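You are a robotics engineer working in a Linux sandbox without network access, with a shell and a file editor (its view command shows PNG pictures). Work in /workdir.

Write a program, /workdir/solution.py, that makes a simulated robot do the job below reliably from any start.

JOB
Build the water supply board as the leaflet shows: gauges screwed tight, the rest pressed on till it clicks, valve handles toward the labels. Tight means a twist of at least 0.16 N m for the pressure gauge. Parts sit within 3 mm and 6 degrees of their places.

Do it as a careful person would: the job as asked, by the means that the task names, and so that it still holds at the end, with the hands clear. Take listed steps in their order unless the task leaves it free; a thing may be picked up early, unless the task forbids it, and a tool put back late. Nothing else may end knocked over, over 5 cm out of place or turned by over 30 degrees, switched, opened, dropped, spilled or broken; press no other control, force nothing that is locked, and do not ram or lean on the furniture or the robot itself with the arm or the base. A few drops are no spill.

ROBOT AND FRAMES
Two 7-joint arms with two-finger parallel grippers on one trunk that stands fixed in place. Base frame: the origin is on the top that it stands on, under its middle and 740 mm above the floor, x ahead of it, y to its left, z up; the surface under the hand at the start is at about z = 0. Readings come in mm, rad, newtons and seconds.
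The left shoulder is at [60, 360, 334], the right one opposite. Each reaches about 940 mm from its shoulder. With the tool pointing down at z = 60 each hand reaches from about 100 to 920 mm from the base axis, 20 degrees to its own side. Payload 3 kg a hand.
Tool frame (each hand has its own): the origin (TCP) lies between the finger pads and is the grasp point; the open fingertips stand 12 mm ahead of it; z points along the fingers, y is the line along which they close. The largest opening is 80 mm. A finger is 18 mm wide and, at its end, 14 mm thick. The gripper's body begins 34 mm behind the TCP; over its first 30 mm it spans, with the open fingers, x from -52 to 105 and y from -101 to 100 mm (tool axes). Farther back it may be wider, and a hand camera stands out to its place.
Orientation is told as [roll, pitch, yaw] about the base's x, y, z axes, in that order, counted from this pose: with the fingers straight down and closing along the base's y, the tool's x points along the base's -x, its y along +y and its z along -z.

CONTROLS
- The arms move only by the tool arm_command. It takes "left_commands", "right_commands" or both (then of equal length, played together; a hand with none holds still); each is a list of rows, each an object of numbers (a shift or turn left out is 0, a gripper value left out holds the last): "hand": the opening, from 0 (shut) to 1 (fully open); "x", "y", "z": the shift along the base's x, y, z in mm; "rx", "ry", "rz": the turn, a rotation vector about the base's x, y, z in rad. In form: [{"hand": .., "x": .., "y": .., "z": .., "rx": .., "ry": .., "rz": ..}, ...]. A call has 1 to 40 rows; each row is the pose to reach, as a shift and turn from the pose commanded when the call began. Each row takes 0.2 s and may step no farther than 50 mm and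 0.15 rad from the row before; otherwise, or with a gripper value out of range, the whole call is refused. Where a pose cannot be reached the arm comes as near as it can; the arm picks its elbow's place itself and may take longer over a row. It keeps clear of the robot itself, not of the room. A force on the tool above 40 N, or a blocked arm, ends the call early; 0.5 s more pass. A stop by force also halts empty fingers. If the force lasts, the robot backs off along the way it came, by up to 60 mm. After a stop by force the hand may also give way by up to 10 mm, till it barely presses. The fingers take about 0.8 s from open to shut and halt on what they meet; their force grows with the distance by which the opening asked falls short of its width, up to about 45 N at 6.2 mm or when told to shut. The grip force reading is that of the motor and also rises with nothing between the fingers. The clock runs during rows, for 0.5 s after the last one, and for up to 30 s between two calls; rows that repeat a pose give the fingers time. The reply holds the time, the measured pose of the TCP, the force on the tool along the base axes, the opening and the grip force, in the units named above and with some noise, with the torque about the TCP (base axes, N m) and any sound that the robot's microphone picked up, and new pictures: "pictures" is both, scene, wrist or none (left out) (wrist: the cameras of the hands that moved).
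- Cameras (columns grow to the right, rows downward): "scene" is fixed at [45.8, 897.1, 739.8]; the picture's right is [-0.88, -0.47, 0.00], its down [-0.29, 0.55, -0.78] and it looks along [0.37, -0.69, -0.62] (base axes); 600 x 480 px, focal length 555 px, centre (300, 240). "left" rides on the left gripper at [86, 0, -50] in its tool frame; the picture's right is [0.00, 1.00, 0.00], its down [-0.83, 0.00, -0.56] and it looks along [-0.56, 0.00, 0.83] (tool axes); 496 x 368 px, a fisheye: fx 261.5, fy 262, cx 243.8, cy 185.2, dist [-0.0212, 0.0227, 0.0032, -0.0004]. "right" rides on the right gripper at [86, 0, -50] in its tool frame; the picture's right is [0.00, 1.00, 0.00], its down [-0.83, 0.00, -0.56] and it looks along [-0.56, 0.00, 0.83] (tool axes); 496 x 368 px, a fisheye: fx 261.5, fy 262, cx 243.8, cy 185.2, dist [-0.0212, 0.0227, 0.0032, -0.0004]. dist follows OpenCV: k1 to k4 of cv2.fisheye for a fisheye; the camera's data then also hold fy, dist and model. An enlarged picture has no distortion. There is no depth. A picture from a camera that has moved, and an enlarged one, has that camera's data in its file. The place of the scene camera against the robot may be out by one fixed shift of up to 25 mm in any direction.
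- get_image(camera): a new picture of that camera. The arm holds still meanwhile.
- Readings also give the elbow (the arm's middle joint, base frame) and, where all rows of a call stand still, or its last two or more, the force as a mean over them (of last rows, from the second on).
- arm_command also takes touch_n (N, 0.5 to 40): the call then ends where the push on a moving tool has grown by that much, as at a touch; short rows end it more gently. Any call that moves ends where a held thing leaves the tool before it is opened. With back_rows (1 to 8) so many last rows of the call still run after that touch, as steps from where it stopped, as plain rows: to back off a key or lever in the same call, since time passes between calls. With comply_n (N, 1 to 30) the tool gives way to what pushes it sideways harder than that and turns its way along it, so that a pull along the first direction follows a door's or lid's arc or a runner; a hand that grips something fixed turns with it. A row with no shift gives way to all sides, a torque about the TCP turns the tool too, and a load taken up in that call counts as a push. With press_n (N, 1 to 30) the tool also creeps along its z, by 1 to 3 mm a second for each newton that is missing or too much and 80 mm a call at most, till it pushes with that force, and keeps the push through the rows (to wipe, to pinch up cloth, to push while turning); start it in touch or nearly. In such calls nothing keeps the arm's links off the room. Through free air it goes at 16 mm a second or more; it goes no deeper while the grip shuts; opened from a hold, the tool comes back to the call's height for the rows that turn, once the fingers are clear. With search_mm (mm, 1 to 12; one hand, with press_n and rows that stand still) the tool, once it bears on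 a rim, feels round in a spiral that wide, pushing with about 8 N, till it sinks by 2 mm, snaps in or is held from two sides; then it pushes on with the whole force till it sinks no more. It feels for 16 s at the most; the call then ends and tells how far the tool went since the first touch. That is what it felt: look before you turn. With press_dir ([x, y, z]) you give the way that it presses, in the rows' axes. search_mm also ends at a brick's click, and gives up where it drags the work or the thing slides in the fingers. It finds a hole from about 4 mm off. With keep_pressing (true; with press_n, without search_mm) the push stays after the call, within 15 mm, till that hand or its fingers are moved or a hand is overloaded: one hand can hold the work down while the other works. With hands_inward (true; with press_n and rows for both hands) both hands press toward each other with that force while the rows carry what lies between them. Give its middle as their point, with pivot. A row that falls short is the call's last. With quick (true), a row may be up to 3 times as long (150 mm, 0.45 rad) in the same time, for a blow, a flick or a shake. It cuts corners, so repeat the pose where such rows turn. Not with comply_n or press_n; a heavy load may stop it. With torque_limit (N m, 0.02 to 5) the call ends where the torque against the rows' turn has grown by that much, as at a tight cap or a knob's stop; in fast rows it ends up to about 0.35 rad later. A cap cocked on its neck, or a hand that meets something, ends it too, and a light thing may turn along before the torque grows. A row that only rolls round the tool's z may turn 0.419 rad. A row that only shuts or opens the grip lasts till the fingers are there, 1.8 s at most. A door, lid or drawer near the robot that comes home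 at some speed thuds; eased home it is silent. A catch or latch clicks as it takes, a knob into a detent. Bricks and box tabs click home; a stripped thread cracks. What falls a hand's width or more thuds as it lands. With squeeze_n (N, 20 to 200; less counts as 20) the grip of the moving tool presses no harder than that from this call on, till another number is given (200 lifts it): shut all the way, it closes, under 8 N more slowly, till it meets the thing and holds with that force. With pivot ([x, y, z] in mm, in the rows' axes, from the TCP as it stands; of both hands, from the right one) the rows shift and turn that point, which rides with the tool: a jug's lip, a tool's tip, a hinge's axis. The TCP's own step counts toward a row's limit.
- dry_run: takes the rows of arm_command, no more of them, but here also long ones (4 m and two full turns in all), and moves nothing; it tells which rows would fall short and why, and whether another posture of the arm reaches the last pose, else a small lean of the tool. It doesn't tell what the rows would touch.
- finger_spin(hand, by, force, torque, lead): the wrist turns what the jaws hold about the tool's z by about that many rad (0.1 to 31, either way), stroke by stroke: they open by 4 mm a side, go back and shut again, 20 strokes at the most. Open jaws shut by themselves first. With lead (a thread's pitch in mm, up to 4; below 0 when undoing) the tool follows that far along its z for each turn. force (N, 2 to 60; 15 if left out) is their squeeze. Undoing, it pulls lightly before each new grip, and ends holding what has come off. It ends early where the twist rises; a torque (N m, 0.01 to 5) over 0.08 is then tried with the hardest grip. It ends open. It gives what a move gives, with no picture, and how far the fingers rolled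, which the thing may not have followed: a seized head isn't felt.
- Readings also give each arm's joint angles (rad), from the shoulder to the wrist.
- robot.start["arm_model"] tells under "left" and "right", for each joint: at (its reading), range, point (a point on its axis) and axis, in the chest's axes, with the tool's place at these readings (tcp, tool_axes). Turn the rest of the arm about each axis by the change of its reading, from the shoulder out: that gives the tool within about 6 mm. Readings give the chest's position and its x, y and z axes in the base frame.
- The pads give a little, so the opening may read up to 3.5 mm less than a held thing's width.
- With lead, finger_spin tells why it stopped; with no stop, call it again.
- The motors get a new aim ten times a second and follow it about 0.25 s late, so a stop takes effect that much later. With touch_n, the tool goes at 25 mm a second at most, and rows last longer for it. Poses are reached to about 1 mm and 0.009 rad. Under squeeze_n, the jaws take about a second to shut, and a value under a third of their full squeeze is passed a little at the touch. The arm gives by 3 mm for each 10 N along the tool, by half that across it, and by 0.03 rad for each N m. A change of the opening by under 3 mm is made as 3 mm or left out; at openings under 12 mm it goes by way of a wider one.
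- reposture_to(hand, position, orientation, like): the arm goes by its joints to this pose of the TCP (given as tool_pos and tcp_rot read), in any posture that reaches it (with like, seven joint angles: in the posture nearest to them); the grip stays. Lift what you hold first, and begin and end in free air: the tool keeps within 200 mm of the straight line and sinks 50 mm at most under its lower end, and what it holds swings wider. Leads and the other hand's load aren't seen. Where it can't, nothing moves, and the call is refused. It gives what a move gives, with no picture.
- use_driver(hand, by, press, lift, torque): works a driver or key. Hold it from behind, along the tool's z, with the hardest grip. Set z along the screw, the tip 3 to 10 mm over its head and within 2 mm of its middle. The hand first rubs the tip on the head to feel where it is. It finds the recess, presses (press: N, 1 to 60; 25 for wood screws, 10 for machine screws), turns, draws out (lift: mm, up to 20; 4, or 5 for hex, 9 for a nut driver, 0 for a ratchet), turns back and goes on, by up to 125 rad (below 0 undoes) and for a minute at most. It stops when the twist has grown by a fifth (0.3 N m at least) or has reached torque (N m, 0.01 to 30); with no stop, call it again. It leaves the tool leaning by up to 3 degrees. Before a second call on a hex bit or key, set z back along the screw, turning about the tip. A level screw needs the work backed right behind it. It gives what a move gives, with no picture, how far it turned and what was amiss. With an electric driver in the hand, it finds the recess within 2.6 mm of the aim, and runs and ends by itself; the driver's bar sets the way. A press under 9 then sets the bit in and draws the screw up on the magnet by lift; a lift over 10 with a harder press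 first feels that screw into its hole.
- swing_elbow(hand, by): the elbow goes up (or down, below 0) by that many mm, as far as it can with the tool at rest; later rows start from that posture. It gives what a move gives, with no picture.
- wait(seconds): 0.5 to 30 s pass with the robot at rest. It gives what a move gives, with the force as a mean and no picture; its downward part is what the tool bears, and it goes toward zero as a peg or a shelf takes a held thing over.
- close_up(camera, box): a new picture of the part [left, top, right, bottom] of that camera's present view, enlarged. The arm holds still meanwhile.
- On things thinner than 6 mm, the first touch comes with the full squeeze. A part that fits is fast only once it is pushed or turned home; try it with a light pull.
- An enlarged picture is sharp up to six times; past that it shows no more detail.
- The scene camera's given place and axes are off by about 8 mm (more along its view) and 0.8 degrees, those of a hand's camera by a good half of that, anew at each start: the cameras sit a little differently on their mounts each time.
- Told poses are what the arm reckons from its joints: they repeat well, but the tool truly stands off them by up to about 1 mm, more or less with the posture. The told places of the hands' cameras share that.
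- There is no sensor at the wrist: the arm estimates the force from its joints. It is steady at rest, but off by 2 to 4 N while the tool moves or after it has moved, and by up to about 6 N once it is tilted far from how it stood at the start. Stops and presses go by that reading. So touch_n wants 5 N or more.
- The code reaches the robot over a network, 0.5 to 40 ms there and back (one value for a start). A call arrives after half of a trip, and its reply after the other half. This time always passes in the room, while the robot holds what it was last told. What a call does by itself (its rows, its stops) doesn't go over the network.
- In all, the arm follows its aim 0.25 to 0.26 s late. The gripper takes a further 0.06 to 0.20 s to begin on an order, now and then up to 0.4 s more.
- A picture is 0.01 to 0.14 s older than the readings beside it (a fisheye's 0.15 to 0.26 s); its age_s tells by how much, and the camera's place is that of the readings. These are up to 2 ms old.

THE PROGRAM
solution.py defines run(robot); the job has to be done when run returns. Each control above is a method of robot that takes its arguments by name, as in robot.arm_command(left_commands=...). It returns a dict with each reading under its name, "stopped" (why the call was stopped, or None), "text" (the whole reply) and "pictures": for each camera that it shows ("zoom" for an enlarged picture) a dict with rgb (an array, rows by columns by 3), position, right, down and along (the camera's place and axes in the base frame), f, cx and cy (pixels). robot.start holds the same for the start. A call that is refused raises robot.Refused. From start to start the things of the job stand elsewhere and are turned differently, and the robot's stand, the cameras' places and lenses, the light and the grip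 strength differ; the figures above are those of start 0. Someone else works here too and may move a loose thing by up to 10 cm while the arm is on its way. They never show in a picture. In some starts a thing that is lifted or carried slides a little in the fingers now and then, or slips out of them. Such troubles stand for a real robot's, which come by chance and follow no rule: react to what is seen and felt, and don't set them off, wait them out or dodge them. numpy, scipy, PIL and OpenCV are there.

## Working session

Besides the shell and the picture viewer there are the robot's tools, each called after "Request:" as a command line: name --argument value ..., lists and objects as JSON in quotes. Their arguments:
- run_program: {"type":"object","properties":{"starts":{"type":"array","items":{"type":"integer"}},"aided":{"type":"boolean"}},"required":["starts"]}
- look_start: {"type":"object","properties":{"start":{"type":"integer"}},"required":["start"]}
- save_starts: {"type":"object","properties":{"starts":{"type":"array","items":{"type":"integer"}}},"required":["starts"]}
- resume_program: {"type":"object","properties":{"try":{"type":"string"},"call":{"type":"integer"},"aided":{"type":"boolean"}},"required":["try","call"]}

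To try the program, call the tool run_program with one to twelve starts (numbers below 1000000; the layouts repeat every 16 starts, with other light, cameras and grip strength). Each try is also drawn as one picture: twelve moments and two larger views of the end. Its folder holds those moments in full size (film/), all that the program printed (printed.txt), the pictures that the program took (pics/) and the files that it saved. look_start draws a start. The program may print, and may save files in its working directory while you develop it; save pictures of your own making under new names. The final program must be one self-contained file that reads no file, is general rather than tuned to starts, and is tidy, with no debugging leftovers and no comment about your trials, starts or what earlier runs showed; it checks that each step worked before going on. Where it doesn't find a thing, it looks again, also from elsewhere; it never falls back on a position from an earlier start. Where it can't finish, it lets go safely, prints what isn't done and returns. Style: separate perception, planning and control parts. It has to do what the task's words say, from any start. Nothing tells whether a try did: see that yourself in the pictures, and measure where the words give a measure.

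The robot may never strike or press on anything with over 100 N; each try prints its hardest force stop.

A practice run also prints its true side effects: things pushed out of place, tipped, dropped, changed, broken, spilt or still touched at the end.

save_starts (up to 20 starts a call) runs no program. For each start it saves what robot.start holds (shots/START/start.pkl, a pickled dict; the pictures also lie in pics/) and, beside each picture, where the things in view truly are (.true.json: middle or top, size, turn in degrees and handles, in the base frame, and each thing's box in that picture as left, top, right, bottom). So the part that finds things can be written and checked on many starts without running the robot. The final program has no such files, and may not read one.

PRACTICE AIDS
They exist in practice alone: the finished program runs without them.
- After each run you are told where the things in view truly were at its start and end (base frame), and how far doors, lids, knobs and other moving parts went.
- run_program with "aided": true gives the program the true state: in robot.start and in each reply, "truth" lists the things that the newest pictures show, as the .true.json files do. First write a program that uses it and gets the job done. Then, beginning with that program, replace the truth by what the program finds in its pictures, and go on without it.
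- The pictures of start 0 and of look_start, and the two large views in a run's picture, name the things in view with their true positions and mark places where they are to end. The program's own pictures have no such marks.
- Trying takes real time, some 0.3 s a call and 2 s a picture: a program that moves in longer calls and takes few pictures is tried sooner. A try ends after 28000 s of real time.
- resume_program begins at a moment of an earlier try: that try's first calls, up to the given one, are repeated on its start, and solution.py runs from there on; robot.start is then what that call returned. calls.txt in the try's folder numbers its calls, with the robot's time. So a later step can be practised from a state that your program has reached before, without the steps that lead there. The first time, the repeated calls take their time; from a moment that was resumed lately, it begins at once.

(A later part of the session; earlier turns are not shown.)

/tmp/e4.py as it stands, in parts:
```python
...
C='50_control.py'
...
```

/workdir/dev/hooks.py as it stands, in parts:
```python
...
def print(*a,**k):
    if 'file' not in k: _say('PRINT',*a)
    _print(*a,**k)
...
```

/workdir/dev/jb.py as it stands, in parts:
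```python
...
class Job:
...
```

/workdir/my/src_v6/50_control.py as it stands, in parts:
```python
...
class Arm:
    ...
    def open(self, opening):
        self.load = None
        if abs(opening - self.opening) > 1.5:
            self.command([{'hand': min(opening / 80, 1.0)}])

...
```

Request:
run_program --starts '[25,27,32,33,34,37,39,40,42,44,45,46]' --aided true

```text
start 25: the program ran to its end; ended at 1767 s after 1064 calls; force stops 1, the hardest at 40 N; side effects: none; picture: runs/032_start25/film.png
truly, at the start (base frame, mm): cold water header middle [454.0, -488.0, 32.0], turned -11.0 degrees; hot water header middle [385.0, -356.0, 32.0], turned 3.0 degrees; pressure gauge middle [530.0, 315.0, 22.0], turned 93.0 degrees; pressure gauge middle [469.0, 93.0, 24.0], turned 179.0 degrees; cold ball valve middle [254.0, 379.0, 15.0], turned 154.0 degrees; cold ball valve middle [379.0, 178.0, 24.0], turned 127.0 degrees; cold ball valve middle [722.0, 243.0, 15.0], turned 13.0 degrees; hot ball valve middle [307.0, 149.0, 24.0], turned -120.0 degrees; hot ball valve middle [150.0, 229.0, 15.0], turned -117.0 degrees; brass end stop middle [465.0, 389.0, 12.0], turned -71.0 degrees; brass end stop middle [586.0, 192.0, 12.0], turned -140.0 degrees; brass end stop middle [511.0, -6.0, 12.0], turned -71.0 degrees; leaflet middle [639.0, -105.0, 193.0], turned -90.0 degrees; fitting pegboard middle [346.0, 225.0, 10.0], turned -92.0 degrees
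truly, at the end (base frame, mm): cold water header middle [274.0, -105.0, 62.0], turned -90.0 degrees; hot water header middle [386.0, -105.0, 62.0], turned -90.0 degrees; pressure gauge middle [386.0, 13.0, 89.0], turned 42.0 degrees; cold ball valve middle [266.0, -177.0, 111.0], turned -91.0 degrees; cold ball valve middle [266.0, -57.0, 111.0], turned -89.0 degrees; cold ball valve middle [266.0, -237.0, 111.0], turned -90.0 degrees; hot ball valve middle [378.0, -57.0, 111.0], turned -90.0 degrees; hot ball valve middle [378.0, -177.0, 111.0], turned -90.0 degrees; brass end stop middle [274.0, -117.0, 88.0], turned -44.0 degrees; brass end stop middle [386.0, -237.0, 88.0], turned 44.0 degrees; brass end stop middle [386.0, -117.0, 88.0], turned -165.0 degrees
Setback: the end stop has moved.
The water supply board is built.

start 27: the program ran to its end; ended at 1830 s after 1147 calls; force stops 2, the hardest at 40 N; side effects: none; picture: runs/032_start27/film.png
truly, at the start (base frame, mm): cold water header middle [395.0, -411.0, 32.0], turned -177.0 degrees; hot water header middle [370.0, -277.0, 32.0], turned -11.0 degrees; pressure gauge middle [458.0, 162.0, 22.0], turned 70.0 degrees; pressure gauge middle [481.0, -8.0, 22.0], turned -28.0 degrees; cold ball valve middle [379.0, 240.0, 21.0], turned -148.0 degrees; cold ball valve middle [465.0, 304.0, 24.0], turned 153.0 degrees; cold ball valve middle [555.0, 346.0, 15.0], turned 34.0 degrees; hot ball valve middle [254.0, 498.0, 15.0], turned -132.0 degrees; hot ball valve middle [236.0, 285.0, 21.0], turned 105.0 degrees; brass end stop middle [367.0, 459.0, 17.0], turned 86.0 degrees; brass end stop middle [454.0, 435.0, 21.0], turned 117.0 degrees; brass end stop middle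 [523.0, 201.0, 12.0], turned -92.0 degrees; leaflet middle [639.0, -5.0, 193.0], turned -90.0 degrees; fitting pegboard middle [365.0, 340.0, 10.0], turned -90.0 degrees; leaflet middle [991.0, -225.0, 233.0], turned 90.0 degrees
truly, at the end (base frame, mm): cold water header middle [274.0, -5.0, 62.0], turned -90.0 degrees; hot water header middle [386.0, -5.0, 62.0], turned -90.0 degrees; pressure gauge middle [274.0, 113.0, 89.0], turned 28.0 degrees; pressure gauge middle [386.0, 113.0, 89.0], turned 49.0 degrees; cold ball valve middle [266.0, 43.0, 111.0], turned -90.0 degrees; cold ball valve middle [266.0, -137.0, 111.0], turned -90.0 degrees; cold ball valve middle [266.0, -77.0, 111.0], turned -91.0 degrees; hot ball valve middle [378.0, -77.0, 111.0], turned -91.0 degrees; hot ball valve middle [378.0, 43.0, 111.0], turned -89.0 degrees; brass end stop middle [386.0, -17.0, 88.0], turned -165.0 degrees; brass end stop middle [274.0, -17.0, 88.0], turned 52.0 degrees; brass end stop middle [386.0, -137.0, 88.0], turned -164.0 degrees
Setback: the left hand was held up.
Setback: the gauge slipped out of the left hand.
Setback: the end stop slipped out of the left hand.
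The water supply board is built.

start 32: the program ran to its end; ended at 1634 s after 1039 calls; force stops 2, the hardest at 40 N; side effects: none; picture: runs/032_start32/film.png
truly, at the start (base frame, mm): cold water header middle [452.0, -402.0, 32.0], turned 165.0 degrees; hot water header middle [364.0, -288.0, 32.0], turned 7.0 degrees; pressure gauge middle [605.0, 272.0, 22.0], turned -132.0 degrees; pressure gauge middle [475.0, 1.0, 22.0], turned 123.0 degrees; cold ball valve middle [198.0, 202.0, 15.0], turned -139.0 degrees; cold ball valve middle [488.0, 562.0, 15.0], turned 15.0 degrees; cold ball valve middle [234.0, 273.0, 21.0], turned 121.0 degrees; hot ball valve middle [654.0, 354.0, 15.0], turned 101.0 degrees; hot ball valve middle [335.0, 355.0, 24.0], turned 141.0 degrees; brass end stop middle [293.0, 279.0, 21.0], turned 141.0 degrees; brass end stop middle [296.0, 504.0, 12.0], turned -116.0 degrees; brass end stop middle [522.0, 182.0, 12.0], turned -107.0 degrees; leaflet middle [639.0, -4.0, 193.0], turned -91.0 degrees; leaflet middle [991.0, -225.0, 233.0], turned 90.0 degrees; fitting pegboard middle [365.0, 340.0, 10.0], turned -90.0 degrees
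truly, at the end (base frame, mm): cold water header middle [274.0, -5.0, 62.0], turned -90.0 degrees; hot water header middle [386.0, -5.0, 62.0], turned -90.0 degrees; pressure gauge middle [386.0, 113.0, 89.0], turned 179.0 degrees; pressure gauge middle [274.0, 113.0, 89.0], turned 55.0 degrees; cold ball valve middle [266.0, -137.0, 111.0], turned -92.0 degrees; cold ball valve middle [266.0, -77.0, 111.0], turned -90.0 degrees; cold ball valve middle [266.0, 43.0, 111.0], turned -90.0 degrees; hot ball valve middle [378.0, -77.0, 111.0], turned -91.0 degrees; hot ball valve middle [378.0, 43.0, 111.0], turned -89.0 degrees; brass end stop middle [274.0, -17.0, 88.0], turned 168.0 degrees; brass end stop middle [386.0, -17.0, 88.0], turned -150.0 degrees; brass end stop middle [386.0, -137.0, 88.0], turned -167.0 degrees
Setback: the blue valve slipped out of the right hand.
The water supply board is built.

start 33: the program ran to its end; ended at 1594 s after 996 calls; force stops 0; side effects: none; picture: runs/032_start33/film.png
truly, at the start (base frame, mm): cold water header middle [306.0, -447.0, 32.0], turned 2.0 degrees; hot water header middle [359.0, -379.0, 32.0], turned -5.0 degrees; pressure gauge middle [476.0, 48.0, 22.0], turned -18.0 degrees; pressure gauge middle [179.0, 29.0, 24.0], turned 95.0 degrees; cold ball valve middle [20.0, 190.0, 15.0], turned -143.0 degrees; cold ball valve middle [177.0, 283.0, 15.0], turned 149.0 degrees; cold ball valve middle [471.0, -101.0, 20.0], turned 172.0 degrees; hot ball valve middle [584.0, 221.0, 15.0], turned -8.0 degrees; hot ball valve middle [176.0, 134.0, 15.0], turned 70.0 degrees; brass end stop middle [442.0, 420.0, 12.0], turned 74.0 degrees; brass end stop middle [347.0, 171.0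, 21.0], turned 39.0 degrees; brass end stop middle [432.0, 226.0, 21.0], turned 178.0 degrees; leaflet middle [635.0, -93.0, 193.0], turned -91.0 degrees; fitting pegboard middle [365.0, 240.0, 10.0], turned -90.0 degrees
truly, at the end (base frame, mm): cold water header middle [274.0, -105.0, 62.0], turned -90.0 degrees; hot water header middle [386.0, -105.0, 62.0], turned -90.0 degrees; pressure gauge middle [274.0, 13.0, 89.0], turned -83.0 degrees; pressure gauge middle [386.0, 13.0, 89.0], turned 43.0 degrees; cold ball valve middle [266.0, -237.0, 111.0], turned -90.0 degrees; cold ball valve middle [266.0, -57.0, 111.0], turned -89.0 degrees; cold ball valve middle [266.0, -177.0, 111.0], turned -91.0 degrees; hot ball valve middle [378.0, -177.0, 111.0], turned -91.0 degrees; hot ball valve middle [378.0, -57.0, 111.0], turned -91.0 degrees; brass end stop middle [386.0, -237.0, 88.0], turned -7.0 degrees; brass end stop middle [274.0, -117.0, 88.0], turned 150.0 degrees; brass end stop middle [386.0, -117.0, 88.0], turned 169.0 degrees
The water supply board is built.

start 34: the program ran to its end; ended at 1572 s after 990 calls; force stops 3, the hardest at 41 N; side effects: none; picture: runs/032_start34/film.png
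truly, at the start (base frame, mm): cold water header middle [264.0, -597.0, 32.0], turned 163.0 degrees; hot water header middle [229.0, -475.0, 32.0], turned 8.0 degrees; pressure gauge middle [511.0, 264.0, 22.0], turned 170.0 degrees; pressure gauge middle [415.0, 180.0, 31.0], turned 151.0 degrees; cold ball valve middle [86.0, 75.0, 15.0], turned 147.0 degrees; cold ball valve middle [239.0, 70.0, 24.0], turned 10.0 degrees; cold ball valve middle [250.0, 311.0, 16.0], turned -136.0 degrees; hot ball valve middle [322.0, 64.0, 25.0], turned 31.0 degrees; hot ball valve middle [83.0, 166.0, 15.0], turned 156.0 degrees; brass end stop middle [453.0, 4.0, 12.0], turned 70.0 degrees; brass end stop middle [431.0, 337.0, 12.0], turned 180.0 degrees; brass end stop middle [455.0, 66.0, 12.0], turned 66.0 degrees; leaflet middle [589.0, -155.0, 193.0], turned -90.0 degrees; panel schedule middle [941.0, 65.0, 233.0], turned 90.0 degrees; fitting pegboard middle [315.0, 190.0, 10.0], turned -90.0 degrees
truly, at the end (base frame, mm): cold water header middle [224.0, -155.0, 62.0], turned -90.0 degrees; hot water header middle [336.0, -155.0, 62.0], turned -90.0 degrees; pressure gauge middle [336.0, -37.0, 89.0], turned 141.0 degrees; pressure gauge middle [224.0, -37.0, 89.0], turned 117.0 degrees; cold ball valve middle [216.0, -227.0, 111.0], turned -90.0 degrees; cold ball valve middle [216.0, -107.0, 111.0], turned -91.0 degrees; cold ball valve middle [216.0, -287.0, 111.0], turned -90.0 degrees; hot ball valve middle [328.0, -107.0, 111.0], turned -90.0 degrees; hot ball valve middle [328.0, -227.0, 111.0], turned -89.0 degrees; brass end stop middle [336.0, -167.0, 88.0], turned 74.0 degrees; brass end stop middle [336.0, -287.0, 88.0], turned 149.0 degrees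; brass end stop middle [224.0, -167.0, 88.0], turned 104.0 degrees
The water supply board is built.

start 37: the program ran to its end; ended at 2109 s after 1312 calls; force stops 0; side effects: none; picture: runs/032_start37/film.png
truly, at the start (base frame, mm): cold water header middle [388.0, -358.0, 32.0], turned -18.0 degrees; hot water header middle [303.0, -201.0, 32.0], turned -172.0 degrees; pressure gauge middle [151.0, 528.0, 22.0], turned 74.0 degrees; pressure gauge middle [473.0, 662.0, 24.0], turned 123.0 degrees; cold ball valve middle [132.0, 461.0, 15.0], turned -82.0 degrees; cold ball valve middle [350.0, 580.0, 15.0], turned -11.0 degrees; cold ball valve middle [433.0, 614.0, 15.0], turned 2.0 degrees; hot ball valve middle [328.0, 401.0, 25.0], turned -73.0 degrees; hot ball valve middle [376.0, 310.0, 29.0], turned -23.0 degrees; brass end stop middle [652.0, 360.0, 12.0], turned -91.0 degrees; brass end stop middle [541.0, 585.0, 12.0], turned -39.0 degrees; brass end stop middle [446.0, 409.0, 21.0], turned 134.0 degrees; leaflet middle [644.0, 103.0, 193.0], turned -90.0 degrees; fitting pegboard middle [334.0, 411.0, 10.0], turned -89.0 degrees
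truly, at the end (base frame, mm): cold water header middle [274.0, 95.0, 62.0], turned -90.0 degrees; hot water header middle [386.0, 95.0, 62.0], turned -90.0 degrees; pressure gauge middle [386.0, 213.0, 89.0], turned -177.0 degrees; cold ball valve middle [266.0, -37.0, 111.0], turned -90.0 degrees; cold ball valve middle [266.0, 23.0, 111.0], turned -89.0 degrees; hot ball valve middle [378.0, 23.0, 111.0], turned -89.0 degrees; hot ball valve middle [378.0, 143.0, 111.0], turned -91.0 degrees; brass end stop middle [386.0, -37.0, 88.0], turned -179.0 degrees; brass end stop middle [386.0, 83.0, 88.0], turned -150.0 degrees; brass end stop middle [274.0, 83.0, 88.0], turned -151.0 degrees
Setback: the blue header slipped out of the left hand.
Setback: the gauge has moved.
Setback: the blue valve slipped out of the left hand.
The water supply board is built.

start 39: the program ran to its end; ended at 1597 s after 966 calls; force stops 4, the hardest at 40 N; side effects: none; picture: runs/032_start39/film.png
truly, at the start (base frame, mm): cold water header middle [318.0, -410.0, 32.0], turned 10.0 degrees; hot water header middle [454.0, -276.0, 32.0], turned 176.0 degrees; pressure gauge middle [396.0, 520.0, 22.0], turned -10.0 degrees; pressure gauge middle [374.0, 306.0, 31.0], turned -8.0 degrees; cold ball valve middle [402.0, 368.0, 25.0], turned 0.0 degrees; cold ball valve middle [467.0, 121.0, 19.0], turned -8.0 degrees; cold ball valve middle [387.0, 229.0, 23.0], turned 130.0 degrees; hot ball valve middle [146.0, 242.0, 15.0], turned 145.0 degrees; hot ball valve middle [558.0, 251.0, 15.0], turned 107.0 degrees; brass end stop middle [466.0, 188.0, 12.0], turned -46.0 degrees; brass end stop middle [289.0, 525.0, 12.0], turned -78.0 degrees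; brass end stop middle [104.0, 202.0, 12.0], turned -112.0 degrees; leaflet middle [639.0, -5.0, 193.0], turned -90.0 degrees; fitting pegboard middle [365.0, 340.0, 10.0], turned -90.0 degrees
truly, at the end (base frame, mm): cold water header middle [274.0, -5.0, 62.0], turned -90.0 degrees; hot water header middle [386.0, -5.0, 62.0], turned -90.0 degrees; pressure gauge middle [386.0, 113.0, 89.0], turned -4.0 degrees; pressure gauge middle [274.0, 113.0, 89.0], turned -9.0 degrees; cold ball valve middle [266.0, -77.0, 111.0], turned -91.0 degrees; cold ball valve middle [266.0, -137.0, 111.0], turned -90.0 degrees; cold ball valve middle [266.0, 43.0, 111.0], turned -91.0 degrees; hot ball valve middle [378.0, 43.0, 111.0], turned -88.0 degrees; hot ball valve middle [378.0, -77.0, 111.0], turned -91.0 degrees; brass end stop middle [386.0, -137.0, 88.0], turned 170.0 degrees; brass end stop middle [386.0, -17.0, 88.0], turned -151.0 degrees; brass end stop middle [274.0, -17.0, 88.0], turned 110.0 degrees
The water supply board is built.

start 40: the program ran to its end; ended at 3531 s after 2360 calls; force stops 2, the hardest at 40 N; side effects: mf red1 on the floor; picture: runs/032_start40/film.png
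truly, at the start (base frame, mm): cold water header middle [533.0, -352.0, 32.0], turned 159.0 degrees; hot water header middle [325.0, -196.0, 32.0], turned 0.0 degrees; pressure gauge middle [312.0, 530.0, 22.0], turned 104.0 degrees; pressure gauge middle [465.0, -7.0, 22.0], turned 169.0 degrees; cold ball valve middle [327.0, 297.0, 24.0], turned 43.0 degrees; cold ball valve middle [234.0, 314.0, 21.0], turned 166.0 degrees; hot ball valve middle [476.0, 107.0, 19.0], turned 16.0 degrees; hot ball valve middle [480.0, 536.0, 15.0], turned -163.0 degrees; brass end stop middle [516.0, 216.0, 12.0], turned 69.0 degrees; brass end stop middle [615.0, 363.0, 12.0], turned -7.0 degrees; leaflet middle [639.0, 45.0, 193.0], turned -90.0 degrees; fitting pegboard middle [367.0, 377.0, 10.0], turned -90.0 degrees; leaflet middle [991.0, -175.0, 233.0], turned 90.0 degrees; panel schedule middle [991.0, 265.0, 233.0], turned 90.0 degrees
truly, at the end (base frame, mm): cold water header middle [274.0, 45.0, 62.0], turned -90.0 degrees; hot water header middle [386.0, 45.0, 62.0], turned -90.0 degrees; pressure gauge middle [386.0, 163.0, 89.0], turned -82.0 degrees; pressure gauge middle [274.0, 163.0, 89.0], turned -149.0 degrees; cold ball valve middle [266.0, -27.0, 111.0], turned -90.0 degrees; cold ball valve middle [266.0, 93.0, 111.0], turned -91.0 degrees; cold ball valve middle [266.0, -87.0, 111.0], turned -91.0 degrees; hot ball valve middle [378.0, 93.0, 111.0], turned -91.0 degrees; brass end stop middle [386.0, 33.0, 88.0], turned 121.0 degrees; brass end stop middle [386.0, -87.0, 88.0], turned -101.0 degrees
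Setback: the red valve slipped out of the left hand.
Setback: the end stop slipped out of the left hand.
Setback: the end stop slipped out of the right hand.
Setback: the blue valve slipped out of the right hand.
Setback: the red valve slipped out of the left hand.
Setback: no red valve was found.
Setback: no red valve was found.
Setback: no red valve was found.
Setback: no red valve was found.
Setback: no red valve was found.
Setback: no red valve was found.
Setback: no red valve was found.
Not done: red valve on stub 3 of the red header.

start 42: the program ran to its end; ended at 1755 s after 1062 calls; force stops 2, the hardest at 40 N; side effects: none; picture: runs/032_start42/film.png
truly, at the start (base frame, mm): cold water header middle [243.0, -567.0, 32.0], turned -169.0 degrees; hot water header middle [426.0, -441.0, 32.0], turned -172.0 degrees; pressure gauge middle [427.0, 370.0, 22.0], turned 44.0 degrees; pressure gauge middle [423.0, -19.0, 22.0], turned 104.0 degrees; cold ball valve middle [173.0, 89.0, 18.0], turned -121.0 degrees; cold ball valve middle [220.0, 312.0, 17.0], turned -117.0 degrees; cold ball valve middle [355.0, 81.0, 23.0], turned 120.0 degrees; hot ball valve middle [43.0, 79.0, 15.0], turned -144.0 degrees; hot ball valve middle [597.0, 109.0, 15.0], turned -77.0 degrees; brass end stop middle [298.0, 135.0, 21.0], turned 173.0 degrees; brass end stop middle [395.0, 225.0, 21.0], turned 10.0 degrees; brass end stop middle [81.0, 222.0, 12.0], turned 57.0 degrees; leaflet middle [591.0, -166.0, 193.0], turned -91.0 degrees; panel schedule middle [941.0, 65.0, 233.0], turned 90.0 degrees; fitting pegboard middle [315.0, 190.0, 10.0], turned -90.0 degrees
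truly, at the end (base frame, mm): cold water header middle [224.0, -155.0, 62.0], turned -90.0 degrees; hot water header middle [336.0, -155.0, 62.0], turned -90.0 degrees; pressure gauge middle [336.0, -37.0, 89.0], turned 102.0 degrees; pressure gauge middle [224.0, -37.0, 89.0], turned -66.0 degrees; cold ball valve middle [216.0, -227.0, 111.0], turned -91.0 degrees; cold ball valve middle [216.0, -287.0, 111.0], turned -90.0 degrees; cold ball valve middle [216.0, -107.0, 111.0], turned -90.0 degrees; hot ball valve middle [328.0, -227.0, 111.0], turned -89.0 degrees; hot ball valve middle [328.0, -107.0, 111.0], turned -87.0 degrees; brass end stop middle [224.0, -167.0, 88.0], turned 152.0 degrees; brass end stop middle [336.0, -167.0, 88.0], turned 140.0 degrees; brass end stop middle [336.0, -287.0, 88.0], turned -165.0 degrees
Setback: the blue valve slipped out of the right hand.
Setback: the red valve slipped out of the left hand.
The water supply board is built.

start 44: the program ran to its end; ended at 1534 s after 967 calls; force stops 2, the hardest at 40 N; side effects: none; picture: runs/032_start44/film.png
truly, at the start (base frame, mm): cold water header middle [446.0, -316.0, 32.0], turned 155.0 degrees; hot water header middle [254.0, -173.0, 32.0], turned -178.0 degrees; pressure gauge middle [83.0, 508.0, 22.0], turned 41.0 degrees; pressure gauge middle [311.0, 618.0, 22.0], turned -178.0 degrees; cold ball valve middle [426.0, 453.0, 24.0], turned -27.0 degrees; cold ball valve middle [651.0, 489.0, 15.0], turned 62.0 degrees; cold ball valve middle [464.0, 98.0, 22.0], turned -35.0 degrees; hot ball valve middle [488.0, 316.0, 15.0], turned -29.0 degrees; hot ball valve middle [359.0, 332.0, 26.0], turned 14.0 degrees; brass end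 stop middle [392.0, 598.0, 12.0], turned -85.0 degrees; brass end stop middle [534.0, 560.0, 12.0], turned -150.0 degrees; brass end stop middle [340.0, 466.0, 21.0], turned 9.0 degrees; leaflet middle [639.0, 95.0, 193.0], turned -90.0 degrees; fitting pegboard middle [365.0, 440.0, 10.0], turned -90.0 degrees
truly, at the end (base frame, mm): cold water header middle [274.0, 95.0, 62.0], turned -90.0 degrees; hot water header middle [386.0, 95.0, 62.0], turned -90.0 degrees; pressure gauge middle [274.0, 213.0, 89.0], turned -39.0 degrees; pressure gauge middle [386.0, 213.0, 89.0], turned 164.0 degrees; cold ball valve middle [266.0, 143.0, 111.0], turned -90.0 degrees; cold ball valve middle [266.0, 23.0, 111.0], turned -89.0 degrees; cold ball valve middle [266.0, -37.0, 111.0], turned -90.0 degrees; hot ball valve middle [378.0, 23.0, 111.0], turned -90.0 degrees; hot ball valve middle [378.0, 143.0, 111.0], turned -90.0 degrees; brass end stop middle [386.0, -37.0, 88.0], turned -96.0 degrees; brass end stop middle [386.0, 83.0, 88.0], turned -141.0 degrees; brass end stop middle [274.0, 83.0, 88.0], turned -144.0 degrees
The water supply board is built.

start 45: the program ran to its end; ended at 1662 s after 1051 calls; force stops 3, the hardest at 40 N; side effects: none; picture: runs/032_start45/film.png
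truly, at the start (base frame, mm): 
truly, at the end (base frame, mm): cold water header middle [274.0, -105.0, 62.0], turned -90.0 degrees; hot water header middle [386.0, -105.0, 62.0], turned -90.0 degrees; pressure gauge middle [274.0, 13.0, 89.0], turned -44.0 degrees; pressure gauge middle [386.0, 13.0, 89.0], turned -65.0 degrees; cold ball valve middle [266.0, -57.0, 111.0], turned -90.0 degrees; cold ball valve middle [266.0, -237.0, 111.0], turned -90.0 degrees; cold ball valve middle [266.0, -177.0, 111.0], turned -91.0 degrees; hot ball valve middle [378.0, -57.0, 111.0], turned -91.0 degrees; hot ball valve middle [378.0, -177.0, 111.0], turned -91.0 degrees; brass end stop middle [274.0, -117.0, 88.0], turned -178.0 degrees; brass end stop middle [386.0, -237.0, 88.0], turned 151.0 degrees; brass end stop middle [386.0, -117.0, 88.0], turned -48.0 degrees
Setback: the right hand touched something on its way to the blue valve.
The water supply board is built.

start 46: the program ran to its end; ended at 5158 s after 3491 calls; force stops 0; side effects: mf blue1 on the floor; picture: runs/032_start46/film.png
truly, at the start (base frame, mm): cold water header middle [457.0, -471.0, 32.0], turned 14.0 degrees; hot water header middle [455.0, -359.0, 32.0], turned -2.0 degrees; pressure gauge middle [589.0, 162.0, 22.0], turned 174.0 degrees; pressure gauge middle [305.0, 419.0, 22.0], turned -167.0 degrees; cold ball valve middle [330.0, 216.0, 29.0], turned -31.0 degrees; cold ball valve middle [10.0, 191.0, 15.0], turned 167.0 degrees; cold ball valve middle [318.0, 130.0, 20.0], turned -112.0 degrees; hot ball valve middle [189.0, 101.0, 22.0], turned -153.0 degrees; hot ball valve middle [306.0, 300.0, 24.0], turned 29.0 degrees; brass end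 stop middle [106.0, 107.0, 12.0], turned -133.0 degrees; brass end stop middle [517.0, 63.0, 12.0], turned -96.0 degrees; brass end stop middle [481.0, 224.0, 21.0], turned 18.0 degrees; leaflet middle [639.0, -105.0, 193.0], turned -90.0 degrees; fitting pegboard middle [365.0, 240.0, 10.0], turned -90.0 degrees; leaflet middle [991.0, -325.0, 233.0], turned 90.0 degrees
truly, at the end (base frame, mm): cold water header middle [274.0, -105.0, 62.0], turned -90.0 degrees; hot water header middle [386.0, -105.0, 62.0], turned -90.0 degrees; pressure gauge middle [386.0, 13.0, 89.0], turned -153.0 degrees; pressure gauge middle [274.0, 13.0, 89.0], turned -81.0 degrees; cold ball valve middle [266.0, -177.0, 111.0], turned -91.0 degrees; cold ball valve middle [399.0, -805.0, -725.0], turned 6.0 degrees; cold ball valve middle [266.0, -57.0, 111.0], turned -90.0 degrees; hot ball valve middle [378.0, -177.0, 111.0], turned -91.0 degrees; hot ball valve middle [378.0, -57.0, 111.0], turned -90.0 degrees; brass end stop middle [386.0, -237.0, 88.0], turned -75.0 degrees; brass end stop middle [386.0, -117.0, 88.0], turned -136.0 degrees; brass end stop middle [274.0, -117.0, 88.0], turned -104.0 degrees
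Setback: the red header slipped out of the right hand.
Setback: the red header slipped out of the right hand.
Setback: no red header could be gripped.
Setback: the red header slipped out of the right hand.
Setback: no red header could be gripped.
Setback: the end stop slipped out of the right hand.
Setback: the end stop has moved.
Setback: the end stop slipped out of the right hand.
Setback: the left hand was held up.
Setback: the gauge slipped out of the left hand.
Setback: the gauge slipped out of the left hand.
Setback: the blue valve slipped out of the right hand.
Setback: the blue valve slipped out of the right hand.
Setback: no blue valve was found.
Setback: no blue valve was found.
Setback: no blue valve was found.
Setback: no blue valve was found.
Setback: no blue valve was found.
Setback: no blue valve was found.
Setback: the right hand touched something on its way to the red valve.
Setback: the red valve slipped out of the right hand.
Not done: blue valve on stub 4 of the blue header.
```

```bash
cd /workdir; cat dev/jb.py; for s in 27 32 37 40 42 46; do echo == $s; grep -B4 "PRINT Setback.*\(slipped\|held up\)" runs/032_start$s/log.txt | cut -c1-190; done | head -150
```

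```text
exec(open('/workdir/dev/lib.py').read())
class Job:
    def __init__(s,run):
        s.dir=sorted(glob.glob(f'/workdir/runs/{run}*'))[-1]; D=pickle.load(open(s.dir+'/job.pkl','rb')); s.log,s.fits,s.surveys,s.calls=D['log'],D['fits'],D['surveys'],D.get('calls')
        s.snaps=pickle.load(open(s.dir+'/snaps.pkl','rb')); s.cal={h:Calibration(*map(np.copy,s.snaps[0]['cal'][h])) for h in HANDS}; s.board=s.snaps[0]['board']
    def view(s,i,cover=None,cal=None):
        e=s.log[i]; pic=dict(e['pic'],rgb=cv2.imdecode(e['pic']['rgb'],1))
        v=View(pic,s.tool(i),(cal or s.cal)[e['cam']],cover_of(e['state'])+TRUNK if cover is None else cover); v.index=i; v.cam=e['cam']; return v
    def tool(s,i,h=None):
        e=s.log[i]; st=e['state']; h=h or e['cam']
        return pose(st[h+'_tool_pos'],Rotation.from_euler('xyz',st[h+'_tcp_rot']).as_matrix())@FINGERS_DOWN
    def fit(s,k):
        f=s.fits[k]; return dict(f,body=unplain(f['body']),others=unplain(f['others']),views=[s.view(v[0],unplain(v[3])) for v in f['views']])
    def show(s,k,size=400,T=None,half=None):
        f=s.fit(k); b=f['body'].moved(f['T1'] if T is None else T); c=b.corners(); 
        return [overlay(v,[b],((c.min(0)+c.max(0))/2,half or 0.75*np.ptp(c,axis=0).max()),size,f['others']) for v in f['views']]
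    def bench(s,k):
        n=s.snaps[k]; b=Bench(n['board']); b.pegboard=unplain(n['peg']); by={x.name:x for x in KINDS_OF_PART}
        b.loose=[Part(by[a],T) for a,T in n['loose']]; b.fitted={PLACES[i]:Part(PLACES[i].kind,T) for i,T in n['fitted'].items()}; return b
def unplain(l): return Body(Solid(*a) for a in l)
def recal(J):
    for c in J.cal.values(): c.offset=np.zeros(6)
    n=[i for i,e in enumerate(J.log) if e['tag']=='close_up'][:16]
    J.board,sc=calibrate(J.board,[J.view(i) for i in n]); return J.board
def kind_of(f):
    return next(k for k in KINDS_OF_PART if len(k.body.solids)==len(f['body'].solids) and all(a.colour==b.colour for a,b in zip(k.body.solids,f['body'].solids)))
def truth_for(J,i,p):
    ts=[t for t in J.log[i]['truth'] or [] if KINDS.get(t['name']) is p.kind]
    return min(ts,key=lambda t:np.linalg.norm(p.centre-t['centre'])) if ts else None
== 27
 209   273  1013      shut left = None at [480.7  -8.7  34.9] F[ 2.6 -1.1 -0.4] w47.0
 209   273  1013     take left <gauge [480, -8, 22] t0> UP w48+12 at[ 0.  0. 35.] m21.0 = None at [480.7  -8.7  34.9] F[ 2.6 -1.1 -0.4] w47.0
 210   274  1015     [arm_command] stopped: stopped in row 7 (left hand): the held thing left the tool; the commanded pose is now the measured one
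 210   274  1015    pick_up !! the left hand was held up
 210   274  1015  PRINT Setback: the left hand was held up.
 211   275  1016  PRINT Setback: the gauge slipped out of the left hand.
--
 601   980  1840      shut left = None at [365.3 452.8  25.1] F[ 0.3 -0.9  0.1] w23.3
 601   980  1840     take left <end stop [367, 460, 16] t130> side w24+12 at[2.5 0.  4.5] m11.1 = None at [365.3 452.8  25.1] F[ 0.3 -0.9  0.1] w23.3
 602   981  1841     [arm_command] stopped: stopped in row 5 (left hand): the held thing left the tool; the commanded pose is now the measured one
 602   981  1841    pick_up !! the end stop slipped out of the left hand
 602   981  1841  PRINT Setback: the end stop slipped out of the left hand.
== 32
 677  1120  2159      shut right = None at [176.7 215.2  25.1] F[-7.6 -2.4  5.3] w26.9
 677  1120  2159     take right <blue valve [199, 201, 15] t94> side w24+12 at[ 0.   9.7 16.6] m0.8 SKEW = None at [176.7 215.2  25.1] F[-7.6 -2.4  5.3] w26.9
 678  1121  2160     [arm_command] stopped: stopped in row 3 (right hand): the held thing left the tool; the commanded pose is now the measured one
 678  1121  2160    pick_up !! the blue valve slipped out of the right hand
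 678  1121  2160  PRINT Setback: the blue valve slipped out of the right hand.
== 37
 204   272  1134      shut left = None at [ 400.  -362.    51.7] F[-0.5 -1.5  1.6] w15.8
 204   272  1134     take left <blue header [388, -358, 32] t0> UP w16+12 at[  0.  -12.   50.5] m21.8 = None at [ 400.  -362.    51.7] F[-0.5 -1.5  1.6] w15.8
 205   274  1135     [arm_command] stopped: stopped in row 6 (left hand): the held thing left the tool; the commanded pose is now the measured one
 205   274  1135    pick_up !! the blue header slipped out of the left hand
 205   274  1135  PRINT Setback: the blue header slipped out of the left hand.
--
 924  1548  2842      shut left = None at [129.1 482.6  36.1] F[-0.4 -1.9  0.2] w11.6
 924  1548  2842     take left <blue valve [132, 460, 15] t94> side w12+12 at[34.7 15.  35. ] m2.6 SKEW = None at [129.1 482.6  36.1] F[-0.4 -1.9  0.2] w11.6
 925  1549  2844     [arm_command] stopped: stopped in row 4 (left hand): the held thing left the tool; the commanded pose is now the measured one
 925  1549  2844    pick_up !! the blue valve slipped out of the left hand
 925  1549  2844  PRINT Setback: the blue valve slipped out of the left hand.
== 40
 219   308  1162    put_down left
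 220   308  1163     check_grip left = ( True) side w24+12 at[0.5 3.6 9.1] m10.3 err[-2.7 -1.5  0.6] tilt 110/109 #1 s0.57 d[-3.5 -1.3  1.4] r[ 2.6  0.7 -1. ]
 221   311  1170     [reposture_to] stopped: stopped (left hand): the held thing left the tool; the commanded pose is now the measured one heard: thud
 221   311  1170    put_down left !! the red valve slipped out of the left hand
 221   311  1170  PRINT Setback: the red valve slipped out of the left hand.
--
 416   623  1581      shut left = None at [623.4 363.8  18.2] F[0.2 0.5 0.4] w23.5
 416   623  1581     take left <end stop [615, 362, 13] t94> side w24+12 at[4.9 0.  6.1] m4.8 SKEW = None at [623.4 363.8  18.2] F[0.2 0.5 0.4] w23.5
 417   625  1584     [arm_command] stopped: stopped in row 9 (left hand): the held thing left the tool; the commanded pose is now the measured one
 417   625  1584    pick_up !! the end stop slipped out of the left hand
 417   625  1584  PRINT Setback: the end stop slipped out of the left hand.
--
 687  1133  2235      shut right = None at [ 405.9 -262.3  173.5] F[1.7 2.5 2.8] w23.5
 687  1133  2235     take right <end stop [402, -255, 173] t77> UP w24+12 at[ 0.  0. 24.] m10.0 = None at [ 405.9 -262.3  173.5] F[1.7 2.5 2.8] w23.5
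 693  1144  2249   [reposture_to] stopped: stopped (right hand): the held thing left the tool; the commanded pose is now the measured one heard: thud
 693  1144  2249  fit end stop on stub 4 of the red header !! the end stop slipped out of the right hand
 693  1144  2249  PRINT Setback: the end stop slipped out of the right hand.
--
 998  1678  2835      shut right = None at [251.1 293.5  34.6] F[0.9 2.1 0.1] w23.7
 998  1678  2835     take right <blue valve [234, 314, 21] t95> side w24+12 at[ 0.   9.7 11.4] m7.3 = None at [251.1 293.5  34.6] F[0.9 2.1 0.1] w23.7
 999  1680  2837     [arm_command] stopped: stopped in row 4 (right hand): the held thing left the tool; the commanded pose is now the measured one
 999  1680  2837    pick_up !! the blue valve slipped out of the right hand
 999  1680  2837  PRINT Setback: the blue valve slipped out of the right hand.
--
1204  1992  3198      shut left = None at [469.3 559.9  18.3] F[-0.6  0.1  2.8] w23.7
1204  1992  3198     take left <red valve [480, 536, 15] t94> side w24+12 at[ 0.9  3.4 14. ] m11.0 = None at [469.3 559.9  18.3] F[-0.6  0.1  2.8] w23.7
1205  1994  3201     [arm_command] stopped: stopped in row 8 (left hand): the held thing left the tool; the commanded pose is now the measured one heard: thud
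1205  1994  3201    pick_up !! the red valve slipped out of the left hand
1205  1994  3201  PRINT Setback: the red valve slipped out of the left hand.
== 42
 771  1280  2361      shut right = None at [214.7 295.1  35.5] F[-0.8  0.3 -0.2] w11.6
 771  1280  2361     take right <blue valve [220, 313, 17] t94> side w12+12 at[34.8 -7.2 35. ] m5.9 SKEW = None at [214.7 295.1  35.5] F[-0.8  0.3 -0.2] w11.6
 772  1282  2363     [arm_command] stopped: stopped in row 9 (right hand): the held thing left the tool; the commanded pose is now the measured one heard: thud
 772  1282  2363    pick_up !! the blue valve slipped out of the right hand
 772  1282  2363  PRINT Setback: the blue valve slipped out of the right hand.
--
 888  1483  2622      check_grip left = ( True) side w12+12 at[ 25.  -14.8  34.7] m3.1 err[ 1.3 -0.  -0.5] tilt 94/94 #121 s0.92 d[-0.1 -0.5 -1.3] r[-0.1 -0.1 -0.2]
 895  1495  2641      [dry_run] every row is in reach: 
 896  1497  2643      [arm_command] stopped: stopped in row 5 (left hand): the held thing left the tool; the commanded pose is now the measured one
 896  1497  2643     put_down left !! the red valve slipped out of the left hand
 896  1497  2643  PRINT Setback: the red valve slipped out of the left hand.
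== 46
 326   454  1332      shut right = None at [ 415.8 -470.7   50.2] F[1.2 0.6 0.1] w16.0
 326   454  1332     take right <red header [411, -482, 32] t0> UP w16+12 at[  0.  -12.   50.5] m21.8 = None at [ 415.8 -470.7   50.2] F[1.2 0.6 0.1] w16.0
 328   462  1345   [reposture_to] stopped: stopped (right hand): the held thing left the tool; the commanded pose is now the measured one heard: thud
 328   462  1345  fit red header !! the red header slipped out of the right hand
 328   462  1345  PRINT Setback: the red header slipped out of the right hand.
--
 462   691  1611       shut right = None at [ 355.5 -633.    17.4] F[ 1.8 -0.6 -0.9] w15.2
 462   691  1611      take right <red header [367, -618, 13] t97> side w16+12 at[ -7. -12.  46.] m9.7 = None at [ 355.5 -633.    17.4] F[ 1.8 -0.6 -0.9] w15.2
 463   693  1613      [arm_command] stopped: stopped in row 8 (right hand): the held thing left the tool; the commanded pose is now the measured one heard: thud
 463   693  1613     pick_up !! the red header slipped out of the right hand
 463   693  1613  PRINT Setback: the red header slipped out of the right hand.
--
 789  1204  2163       shut right = None at [ 455.2 -593.    18.1] F[ 1.9 -1.1 -0.2] w15.2
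 789  1204  2163      take right <red header [458, -574, 13] t97> side w16+12 at[ -7. -12.  46.] m9.7 = None at [ 455.2 -593.    18.1] F[ 1.9 -1.1 -0.2] w15.2
 790  1206  2164      [arm_command] stopped: stopped in row 4 (right hand): the held thing left the tool; the commanded pose is now the measured one
 790  1206  2164     pick_up !! the red header slipped out of the right hand
 790  1206  2164  PRINT Setback: the red header slipped out of the right hand.
--
1255  2011  3115      shut right = None at [ 414.2 -470.7   17.3] F[ 1.6  0.3 -1.6] w23.0
1255  2011  3115     take right <end stop [415, -479, 13] t94> side w24+12 at[3.4 0.  6.1] m10.8 = None at [ 414.2 -470.7   17.3] F[ 1.6  0.3 -1.6] w23.0
1256  2012  3116     [arm_command] stopped: stopped in row 4 (right hand): the held thing left the tool; the commanded pose is now the measured one
1256  2012  3116    pick_up !! the end stop slipped out of the right hand
1256  2012  3116  PRINT Setback: the end stop slipped out of the right hand.
--
1329  2125  3227      shut right = None at [ 421.4 -483.    18.2] F[ 1.7 -1.4 -2.7] w23.8
1329  2125  3227     take right <end stop [421, -481, 12] t90> side w24+12 at[ 6.1  0.  17.5] m1.9 = None at [ 421.4 -483.    18.2] F[ 1.7 -1.4 -2.7] w23.8
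1330  2126  3229     [arm_command] stopped: stopped in row 5 (right hand): the held thing left the tool; the commanded pose is now the measured one
1330  2126  3229    pick_up !! the end stop slipped out of the right hand
1330  2126  3229  PRINT Setback: the end stop slipped out of the right hand.
--
1475  2326  3453       shut left = None at [589.8 162.7  30.6] F[ 0.7  1.3 -1.1] w47.2
1475  2326  3453      take left <gauge [589, 161, 22] t0> side w48+12 at[-0.9  1.5 30. ] m9.8 = None at [589.8 162.7  30.6] F[ 0.7  1.3 -1.1] w47.2
1476  2327  3455      [arm_command] stopped: stopped in row 8 (left hand): the held thing left the tool; the commanded pose is now the measured one
1476  2327  3455     pick_up !! the left hand was held up
1476  2327  3455  PRINT Setback: the left hand was held up.
1477  2329  3456  PRINT Setback: the gauge slipped out of the left hand.
--
1538  2443  3584       shut left = None at [615.4 187.2  30.2] F[ 0.7  1.3 -0.2] w47.2
1538  2443  3584      take left <gauge [615, 186, 22] t0> side w48+12 at[-0.6  0.6 30.4] m10.5 = None at [615.4 187.2  30.2] F[ 0.7  1.3 -0.2] w47.2
1539  2444  3586      [arm_command] stopped: stopped in row 6 (left hand): the held thing left the tool; the commanded pose is now the measured one
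1539  2444  3586     pick_up !! the gauge slipped out of the left hand
1539  2444  3586  PRINT Setback: the gauge slipped out of the left hand.
--
1794  2933  4148     put_down right
1795  2933  4149      check_grip right = ( True) side w24+12 at[ 2.5 -5.7  6.8] m9.5 err[-0.1 -1.2 -0.9] tilt 94/94 #148 s0.77 d[ 0.  0. -0.] r[-0.   0.1 -0. ]
1801  2945  4169      [reposture_to] stopped: stopped (right hand): the held thing left the tool; the commanded pose is now the measured one heard: thud
1801  2945  4169     put_down right !! the blue valve slipped out of the right hand
1801  2945  4169  PRINT Setback: the blue valve slipped out of the right hand.
--
1886  3061  4279     take right <blue valve [158, -430, 15] t94> side w24+12 at[ 1.3 -4.8  1.1] m7.3 = None at [ 195.3 -439.9   20.3] F[ 0.5 -2.7  0. ] w23.4
1887  3064  4283    hand_over right
1889  3068  4289     [reposture_to] stopped: stopped (right hand): the held thing left the tool; the commanded pose is now the measured one
1889  3068  4289    hand_over right !! the blue valve slipped out of the right hand
1889  3068  4289  PRINT Setback: the blue valve slipped out of the right hand.
--
3176  4738  6538     take right <red valve [306, 300, 24] t94> side w24+12 at[ 0.9  3.4 14. ] m11.0 = None at [320.6 278.   27.6] F[ 2.5 -0.5 -2.3] w23.4
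3177  4740  6541    hand_over right
3179  4743  6545     [reposture_to] stopped: stopped (right hand): the held thing left the tool; the commanded pose is now the measured one heard: thud
3179  4743  6545    hand_over right !! the red valve slipped out of the right hand
3179  4743  6545  PRINT Setback: the red valve slipped out of the right hand.
```

```bash
cd /workdir; cat > dev/slips.py <<'E'
import sys; exec(open('/workdir/dev/jb.py').read())
np.set_printoptions(precision=0,suppress=True)
for run in sys.argv[1:]:
    J=Job(run); C=[c for c in J.calls if c[3] is not None]; print('==',run,J.board[:2,3])
    for i,(n,control,a,r) in enumerate(C):
        if 'left the tool' in str(r.get('stopped')):
            h='left' if '(left' in r['stopped'] else 'right'
            prev=next(c[3] for c in C[i-1::-1] if h+'_tool_pos' in c[3])
            j=next(k for k in range(i,0,-1) if C[k][1]=='arm_command' and C[k][2].get(h+'_commands',[{}])[0].get('hand')==0.0)
            print(n,control[:5],h,'from',np.array(prev[h+'_tool_pos']),'at',np.array(r[h+'_tool_pos']),'to',np.array(a.get('position',[])),'dt %.1f'%(r['time_s']-prev['time_s']),'since grip %.1f'%(r['time_s']-C[j][3]['time_s']),'w',r[h+'_grip_width'],r.get('heard'))
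E
python dev/slips.py 032_start27 032_start32 032_start37 032_start40 032_start42 032_start46; for s in 40 46; do grep -A3 "PRINT Setback.*slipped" runs/032_start$s/log.txt | grep -E "PRINT|survey|= " | cut -c1-330; done
```

```text
== 032_start27 [330.  -5.]
210 arm_c left from [481.  -9.  35.] at [481.  -8. 136.] to [] dt 1.7 since grip 1.7 w 18.5 None
602 arm_c left from [365. 453.  25.] at [366. 453.  86.] to [] dt 1.3 since grip 1.3 w 0.0 None
== 032_start32 [330.  -5.]
678 arm_c right from [177. 215.  25.] at [175. 209.  54.] to [] dt 0.9 since grip 0.9 w 0.0 None
== 032_start37 [330.  95.]
205 arm_c left from [ 400. -362.   52.] at [ 401. -361.  133.] to [] dt 1.7 since grip 1.7 w 0.0 None
925 arm_c left from [129. 483.  36.] at [144. 483.  84.] to [] dt 1.2 since grip 1.2 w 0.0 None
== 032_start40 [330.  45.]
221 repos left from [449.  90. 144.] at [476. 317. 178.] to [453. 407. 197.] dt 3.0 since grip 5.1 w 0.0 thud
417 arm_c left from [623. 364.  18.] at [624. 446. 122.] to [] dt 2.0 since grip 2.0 w 1.8 None
693 repos right from [ 405. -262.  174.] at [ 372. -205.  149.] to [ 373. -204.  150.] dt 2.1 since grip 10.9 w 0.0 thud
999 arm_c right from [251. 294.  35.] at [248. 291.  93.] to [] dt 1.3 since grip 1.3 w 0.0 None
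1205 arm_c left from [469. 560.  18.] at [472. 560. 129.] to [] dt 2.2 since grip 2.2 w 0.0 thud
== 032_start42 [ 280. -155.]
772 arm_c right from [215. 295.  36.] at [298. 296. 140.] to [] dt 2.1 since grip 2.1 w 0.0 thud
896 arm_c left from [581. 253. 144.] at [582. 255.  78.] to [] dt 1.5 since grip 17.1 w 0.0 None
== 032_start46 [ 330. -105.]
328 repos right from [ 417. -470.  160.] at [ 408. -466.  173.] to [ 406. -465.  171.] dt 5.5 since grip 7.6 w 0.0 thud
463 arm_c right from [ 356. -633.   17.] at [ 355. -633.  128.] to [] dt 2.0 since grip 2.0 w 0.0 thud
790 arm_c right from [ 455. -593.   18.] at [ 454. -592.   76.] to [] dt 1.3 since grip 1.3 w 0.0 None
1256 arm_c right from [ 414. -471.   17.] at [ 414. -470.   72.] to [] dt 1.2 since grip 1.2 w 0.0 None
1330 arm_c right from [ 421. -483.   18.] at [ 420. -482.   94.] to [] dt 1.4 since grip 1.4 w 0.0 None
1476 arm_c left from [590. 163.  31.] at [636. 210. 122.] to [] dt 1.8 since grip 1.8 w 17.6 None
1539 arm_c left from [615. 187.  30.] at [615. 187. 110.] to [] dt 1.5 since grip 1.5 w 0.0 None
1801 repos right from [ 450. -412.  173.] at [ 383. -469.  133.] to [ 381. -472.  131.] dt 1.7 since grip 15.9 w 0.0 thud
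1889 repos right from [ 286. -439.  131.] at [ 387. -391.  157.] to [ 394. -386.  159.] dt 2.4 since grip 7.2 w 0.0 None
3179 repos right from [320. 278. 137.] at [402. 340. 163.] to [407. 342. 163.] dt 2.1 since grip 5.3 w 0.0 thud
 221   311  1170  PRINT Setback: the red valve slipped out of the left hand.
 221   311  1170  survey [492.2 340.9 166.3]
 269   362  1300  = None <blue header [532, -353, 32] t0> <red header [324, -195, 32] t0> <gauge [465, -6, 22] t0> <end stop [119, 171, 12] t90> <blue valve [184, 191, 15] t94> <end stop [517, 216, 12] t90> <blue valve [327, 297, 24] t94> <blue valve [235, 313, 21] t95> <red valve [561, 353, 15] t94> <end stop [615, 363, 12] t90
 417   625  1584  PRINT Setback: the end stop slipped out of the left hand.
 418   626  1584  survey [615.6 441.9 116.7]
 448   654  1655  = None <gauge [465, -6, 22] t0> <end stop [119, 171, 12] t90> <blue valve [184, 191, 15] t94> <blue valve [327, 297, 24] t94> <blue valve [235, 313, 21] t95> <gauge [312, 529, 22] t0> <end stop [458, -464, 12] t90> <red valve [560, 353, 15] t94> <end stop [603, 333, 12] t90> <red valve [478, 536, 15] t94>
 693  1144  2249  PRINT Setback: the end stop slipped out of the right hand.
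 693  1144  2249  survey [ 366.6 -202.9  143. ]
 723  1188  2296  = None <blue valve [184, 191, 15] t94> <blue valve [327, 297, 24] t94> <blue valve [235, 313, 21] t95> <gauge [312, 529, 22] t0> <red valve [478, 536, 15] t94> <red valve [560, 353, 15] t94> <end stop [169, -93, 12] t90>
 999  1680  2837  PRINT Setback: the blue valve slipped out of the right hand.
1000  1681  2838  survey [230.7 312.6  80.1]
1056  1749  2936  = None <blue valve [232, 309, 21] t95> <red valve [561, 354, 15] t94> <red valve [481, 537, 15] t94>
1205  1994  3201  PRINT Setback: the red valve slipped out of the left hand.
1206  1995  3202  survey [481.4 536.2 125.5]
1240  2030  3252  = None 
 328   462  1345  PRINT Setback: the red header slipped out of the right hand.
 328   462  1345  survey [ 407.8 -477.   154.2]
 357   495  1412  = None <end stop [106, 106, 12] t90> <red valve [189, 100, 22] t74> <blue valve [10, 191, 15] t94> <blue valve [331, 216, 28] t80> <blue valve [318, 129, 20] t112> <red valve [307, 300, 24] t94> <end stop [482, 224, 21] t89> <gauge [590, 162, 22] t0> <gauge [306, 418, 22] t0> <end stop [592, -572, 13] t90> <red
 463   693  1613  PRINT Setback: the red header slipped out of the right hand.
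 464   694  1614  survey [ 367.3 -617.8  122.8]
 508   746  1669  = None <end stop [106, 106, 12] t90> <red valve [189, 100, 22] t74> <blue valve [10, 191, 15] t94> <blue valve [331, 216, 28] t80> <blue valve [318, 129, 20] t112> <red valve [307, 300, 24] t94> <end stop [482, 224, 21] t89> <gauge [590, 162, 22] t0> <gauge [306, 418, 22] t0> <red header [369, -627, 13] t97> <e
 790  1206  2164  PRINT Setback: the red header slipped out of the right hand.
 791  1207  2165  survey [ 456.9 -573.7   71.1]
 822  1241  2240  = None <end stop [106, 106, 12] t90> <red valve [189, 100, 22] t74> <blue valve [10, 191, 15] t94> <blue valve [331, 216, 28] t80> <blue valve [318, 129, 20] t112> <red valve [307, 300, 24] t94> <end stop [482, 224, 21] t89> <gauge [590, 162, 22] t0> <gauge [306, 418, 22] t0> <red header [460, -581, 13] t97> <e
1256  2012  3116  PRINT Setback: the end stop slipped out of the right hand.
1257  2014  3117  survey [ 414.1 -479.5   68.2]
1286  2049  3158  = None <red valve [189, 100, 22] t74> <blue valve [10, 191, 15] t94> <blue valve [331, 216, 28] t80> <blue valve [318, 129, 20] t112> <red valve [307, 300, 24] t94> <gauge [590, 162, 22] t0> <end stop [418, -478, 12] t90>
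1330  2126  3229  PRINT Setback: the end stop slipped out of the right hand.
1331  2127  3230  survey [ 419.8 -479.8   88. ]
1390  2192  3307  = None <red valve [189, 100, 22] t74> <blue valve [10, 191, 15] t94> <blue valve [331, 216, 28] t80> <blue valve [318, 129, 20] t112> <red valve [307, 300, 24] t94> <gauge [590, 162, 22] t0> <end stop [431, -531, 12] t90>
1477  2329  3456  PRINT Setback: the gauge slipped out of the left hand.
1478  2330  3457  survey [652.8 224.8 132. ]
1523  2385  3539  = None <red valve [189, 100, 22] t74> <blue valve [10, 191, 15] t94> <blue valve [331, 216, 28] t80> <blue valve [318, 129, 20] t112> <red valve [307, 300, 24] t94> <gauge [614, 185, 22] t0>
1539  2444  3586  PRINT Setback: the gauge slipped out of the left hand.
1540  2446  3587  survey [614.8 186.3 102.1]
1585  2498  3660  = None <red valve [189, 100, 22] t74> <blue valve [10, 191, 15] t94> <blue valve [331, 216, 28] t80> <blue valve [318, 129, 20] t112> <red valve [307, 300, 24] t94> <gauge [614, 186, 22] t0>
1801  2945  4169  PRINT Setback: the blue valve slipped out of the right hand.
1801  2945  4169  survey [ 412.2 -484.   126.8]
1863  3014  4244  = None <red valve [189, 100, 22] t74> <red valve [306, 302, 24] t94> <blue valve [156, -430, 15] t94>
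1889  3068  4289  PRINT Setback: the blue valve slipped out of the right hand.
1889  3068  4289  survey [ 355.7 -413.3  152.3]
1927  3109  4338  = None <red valve [189, 100, 22] t74> <red valve [306, 302, 24] t94>
3179  4743  6545  PRINT Setback: the red valve slipped out of the right hand.
3179  4743  6545  survey [394.1 363.7 169.7]
3203  4771  6581  = None <red valve [191, 102, 15] t94> <red valve [443, 423, 15] t94>
3203  4771  6581  survey None
```

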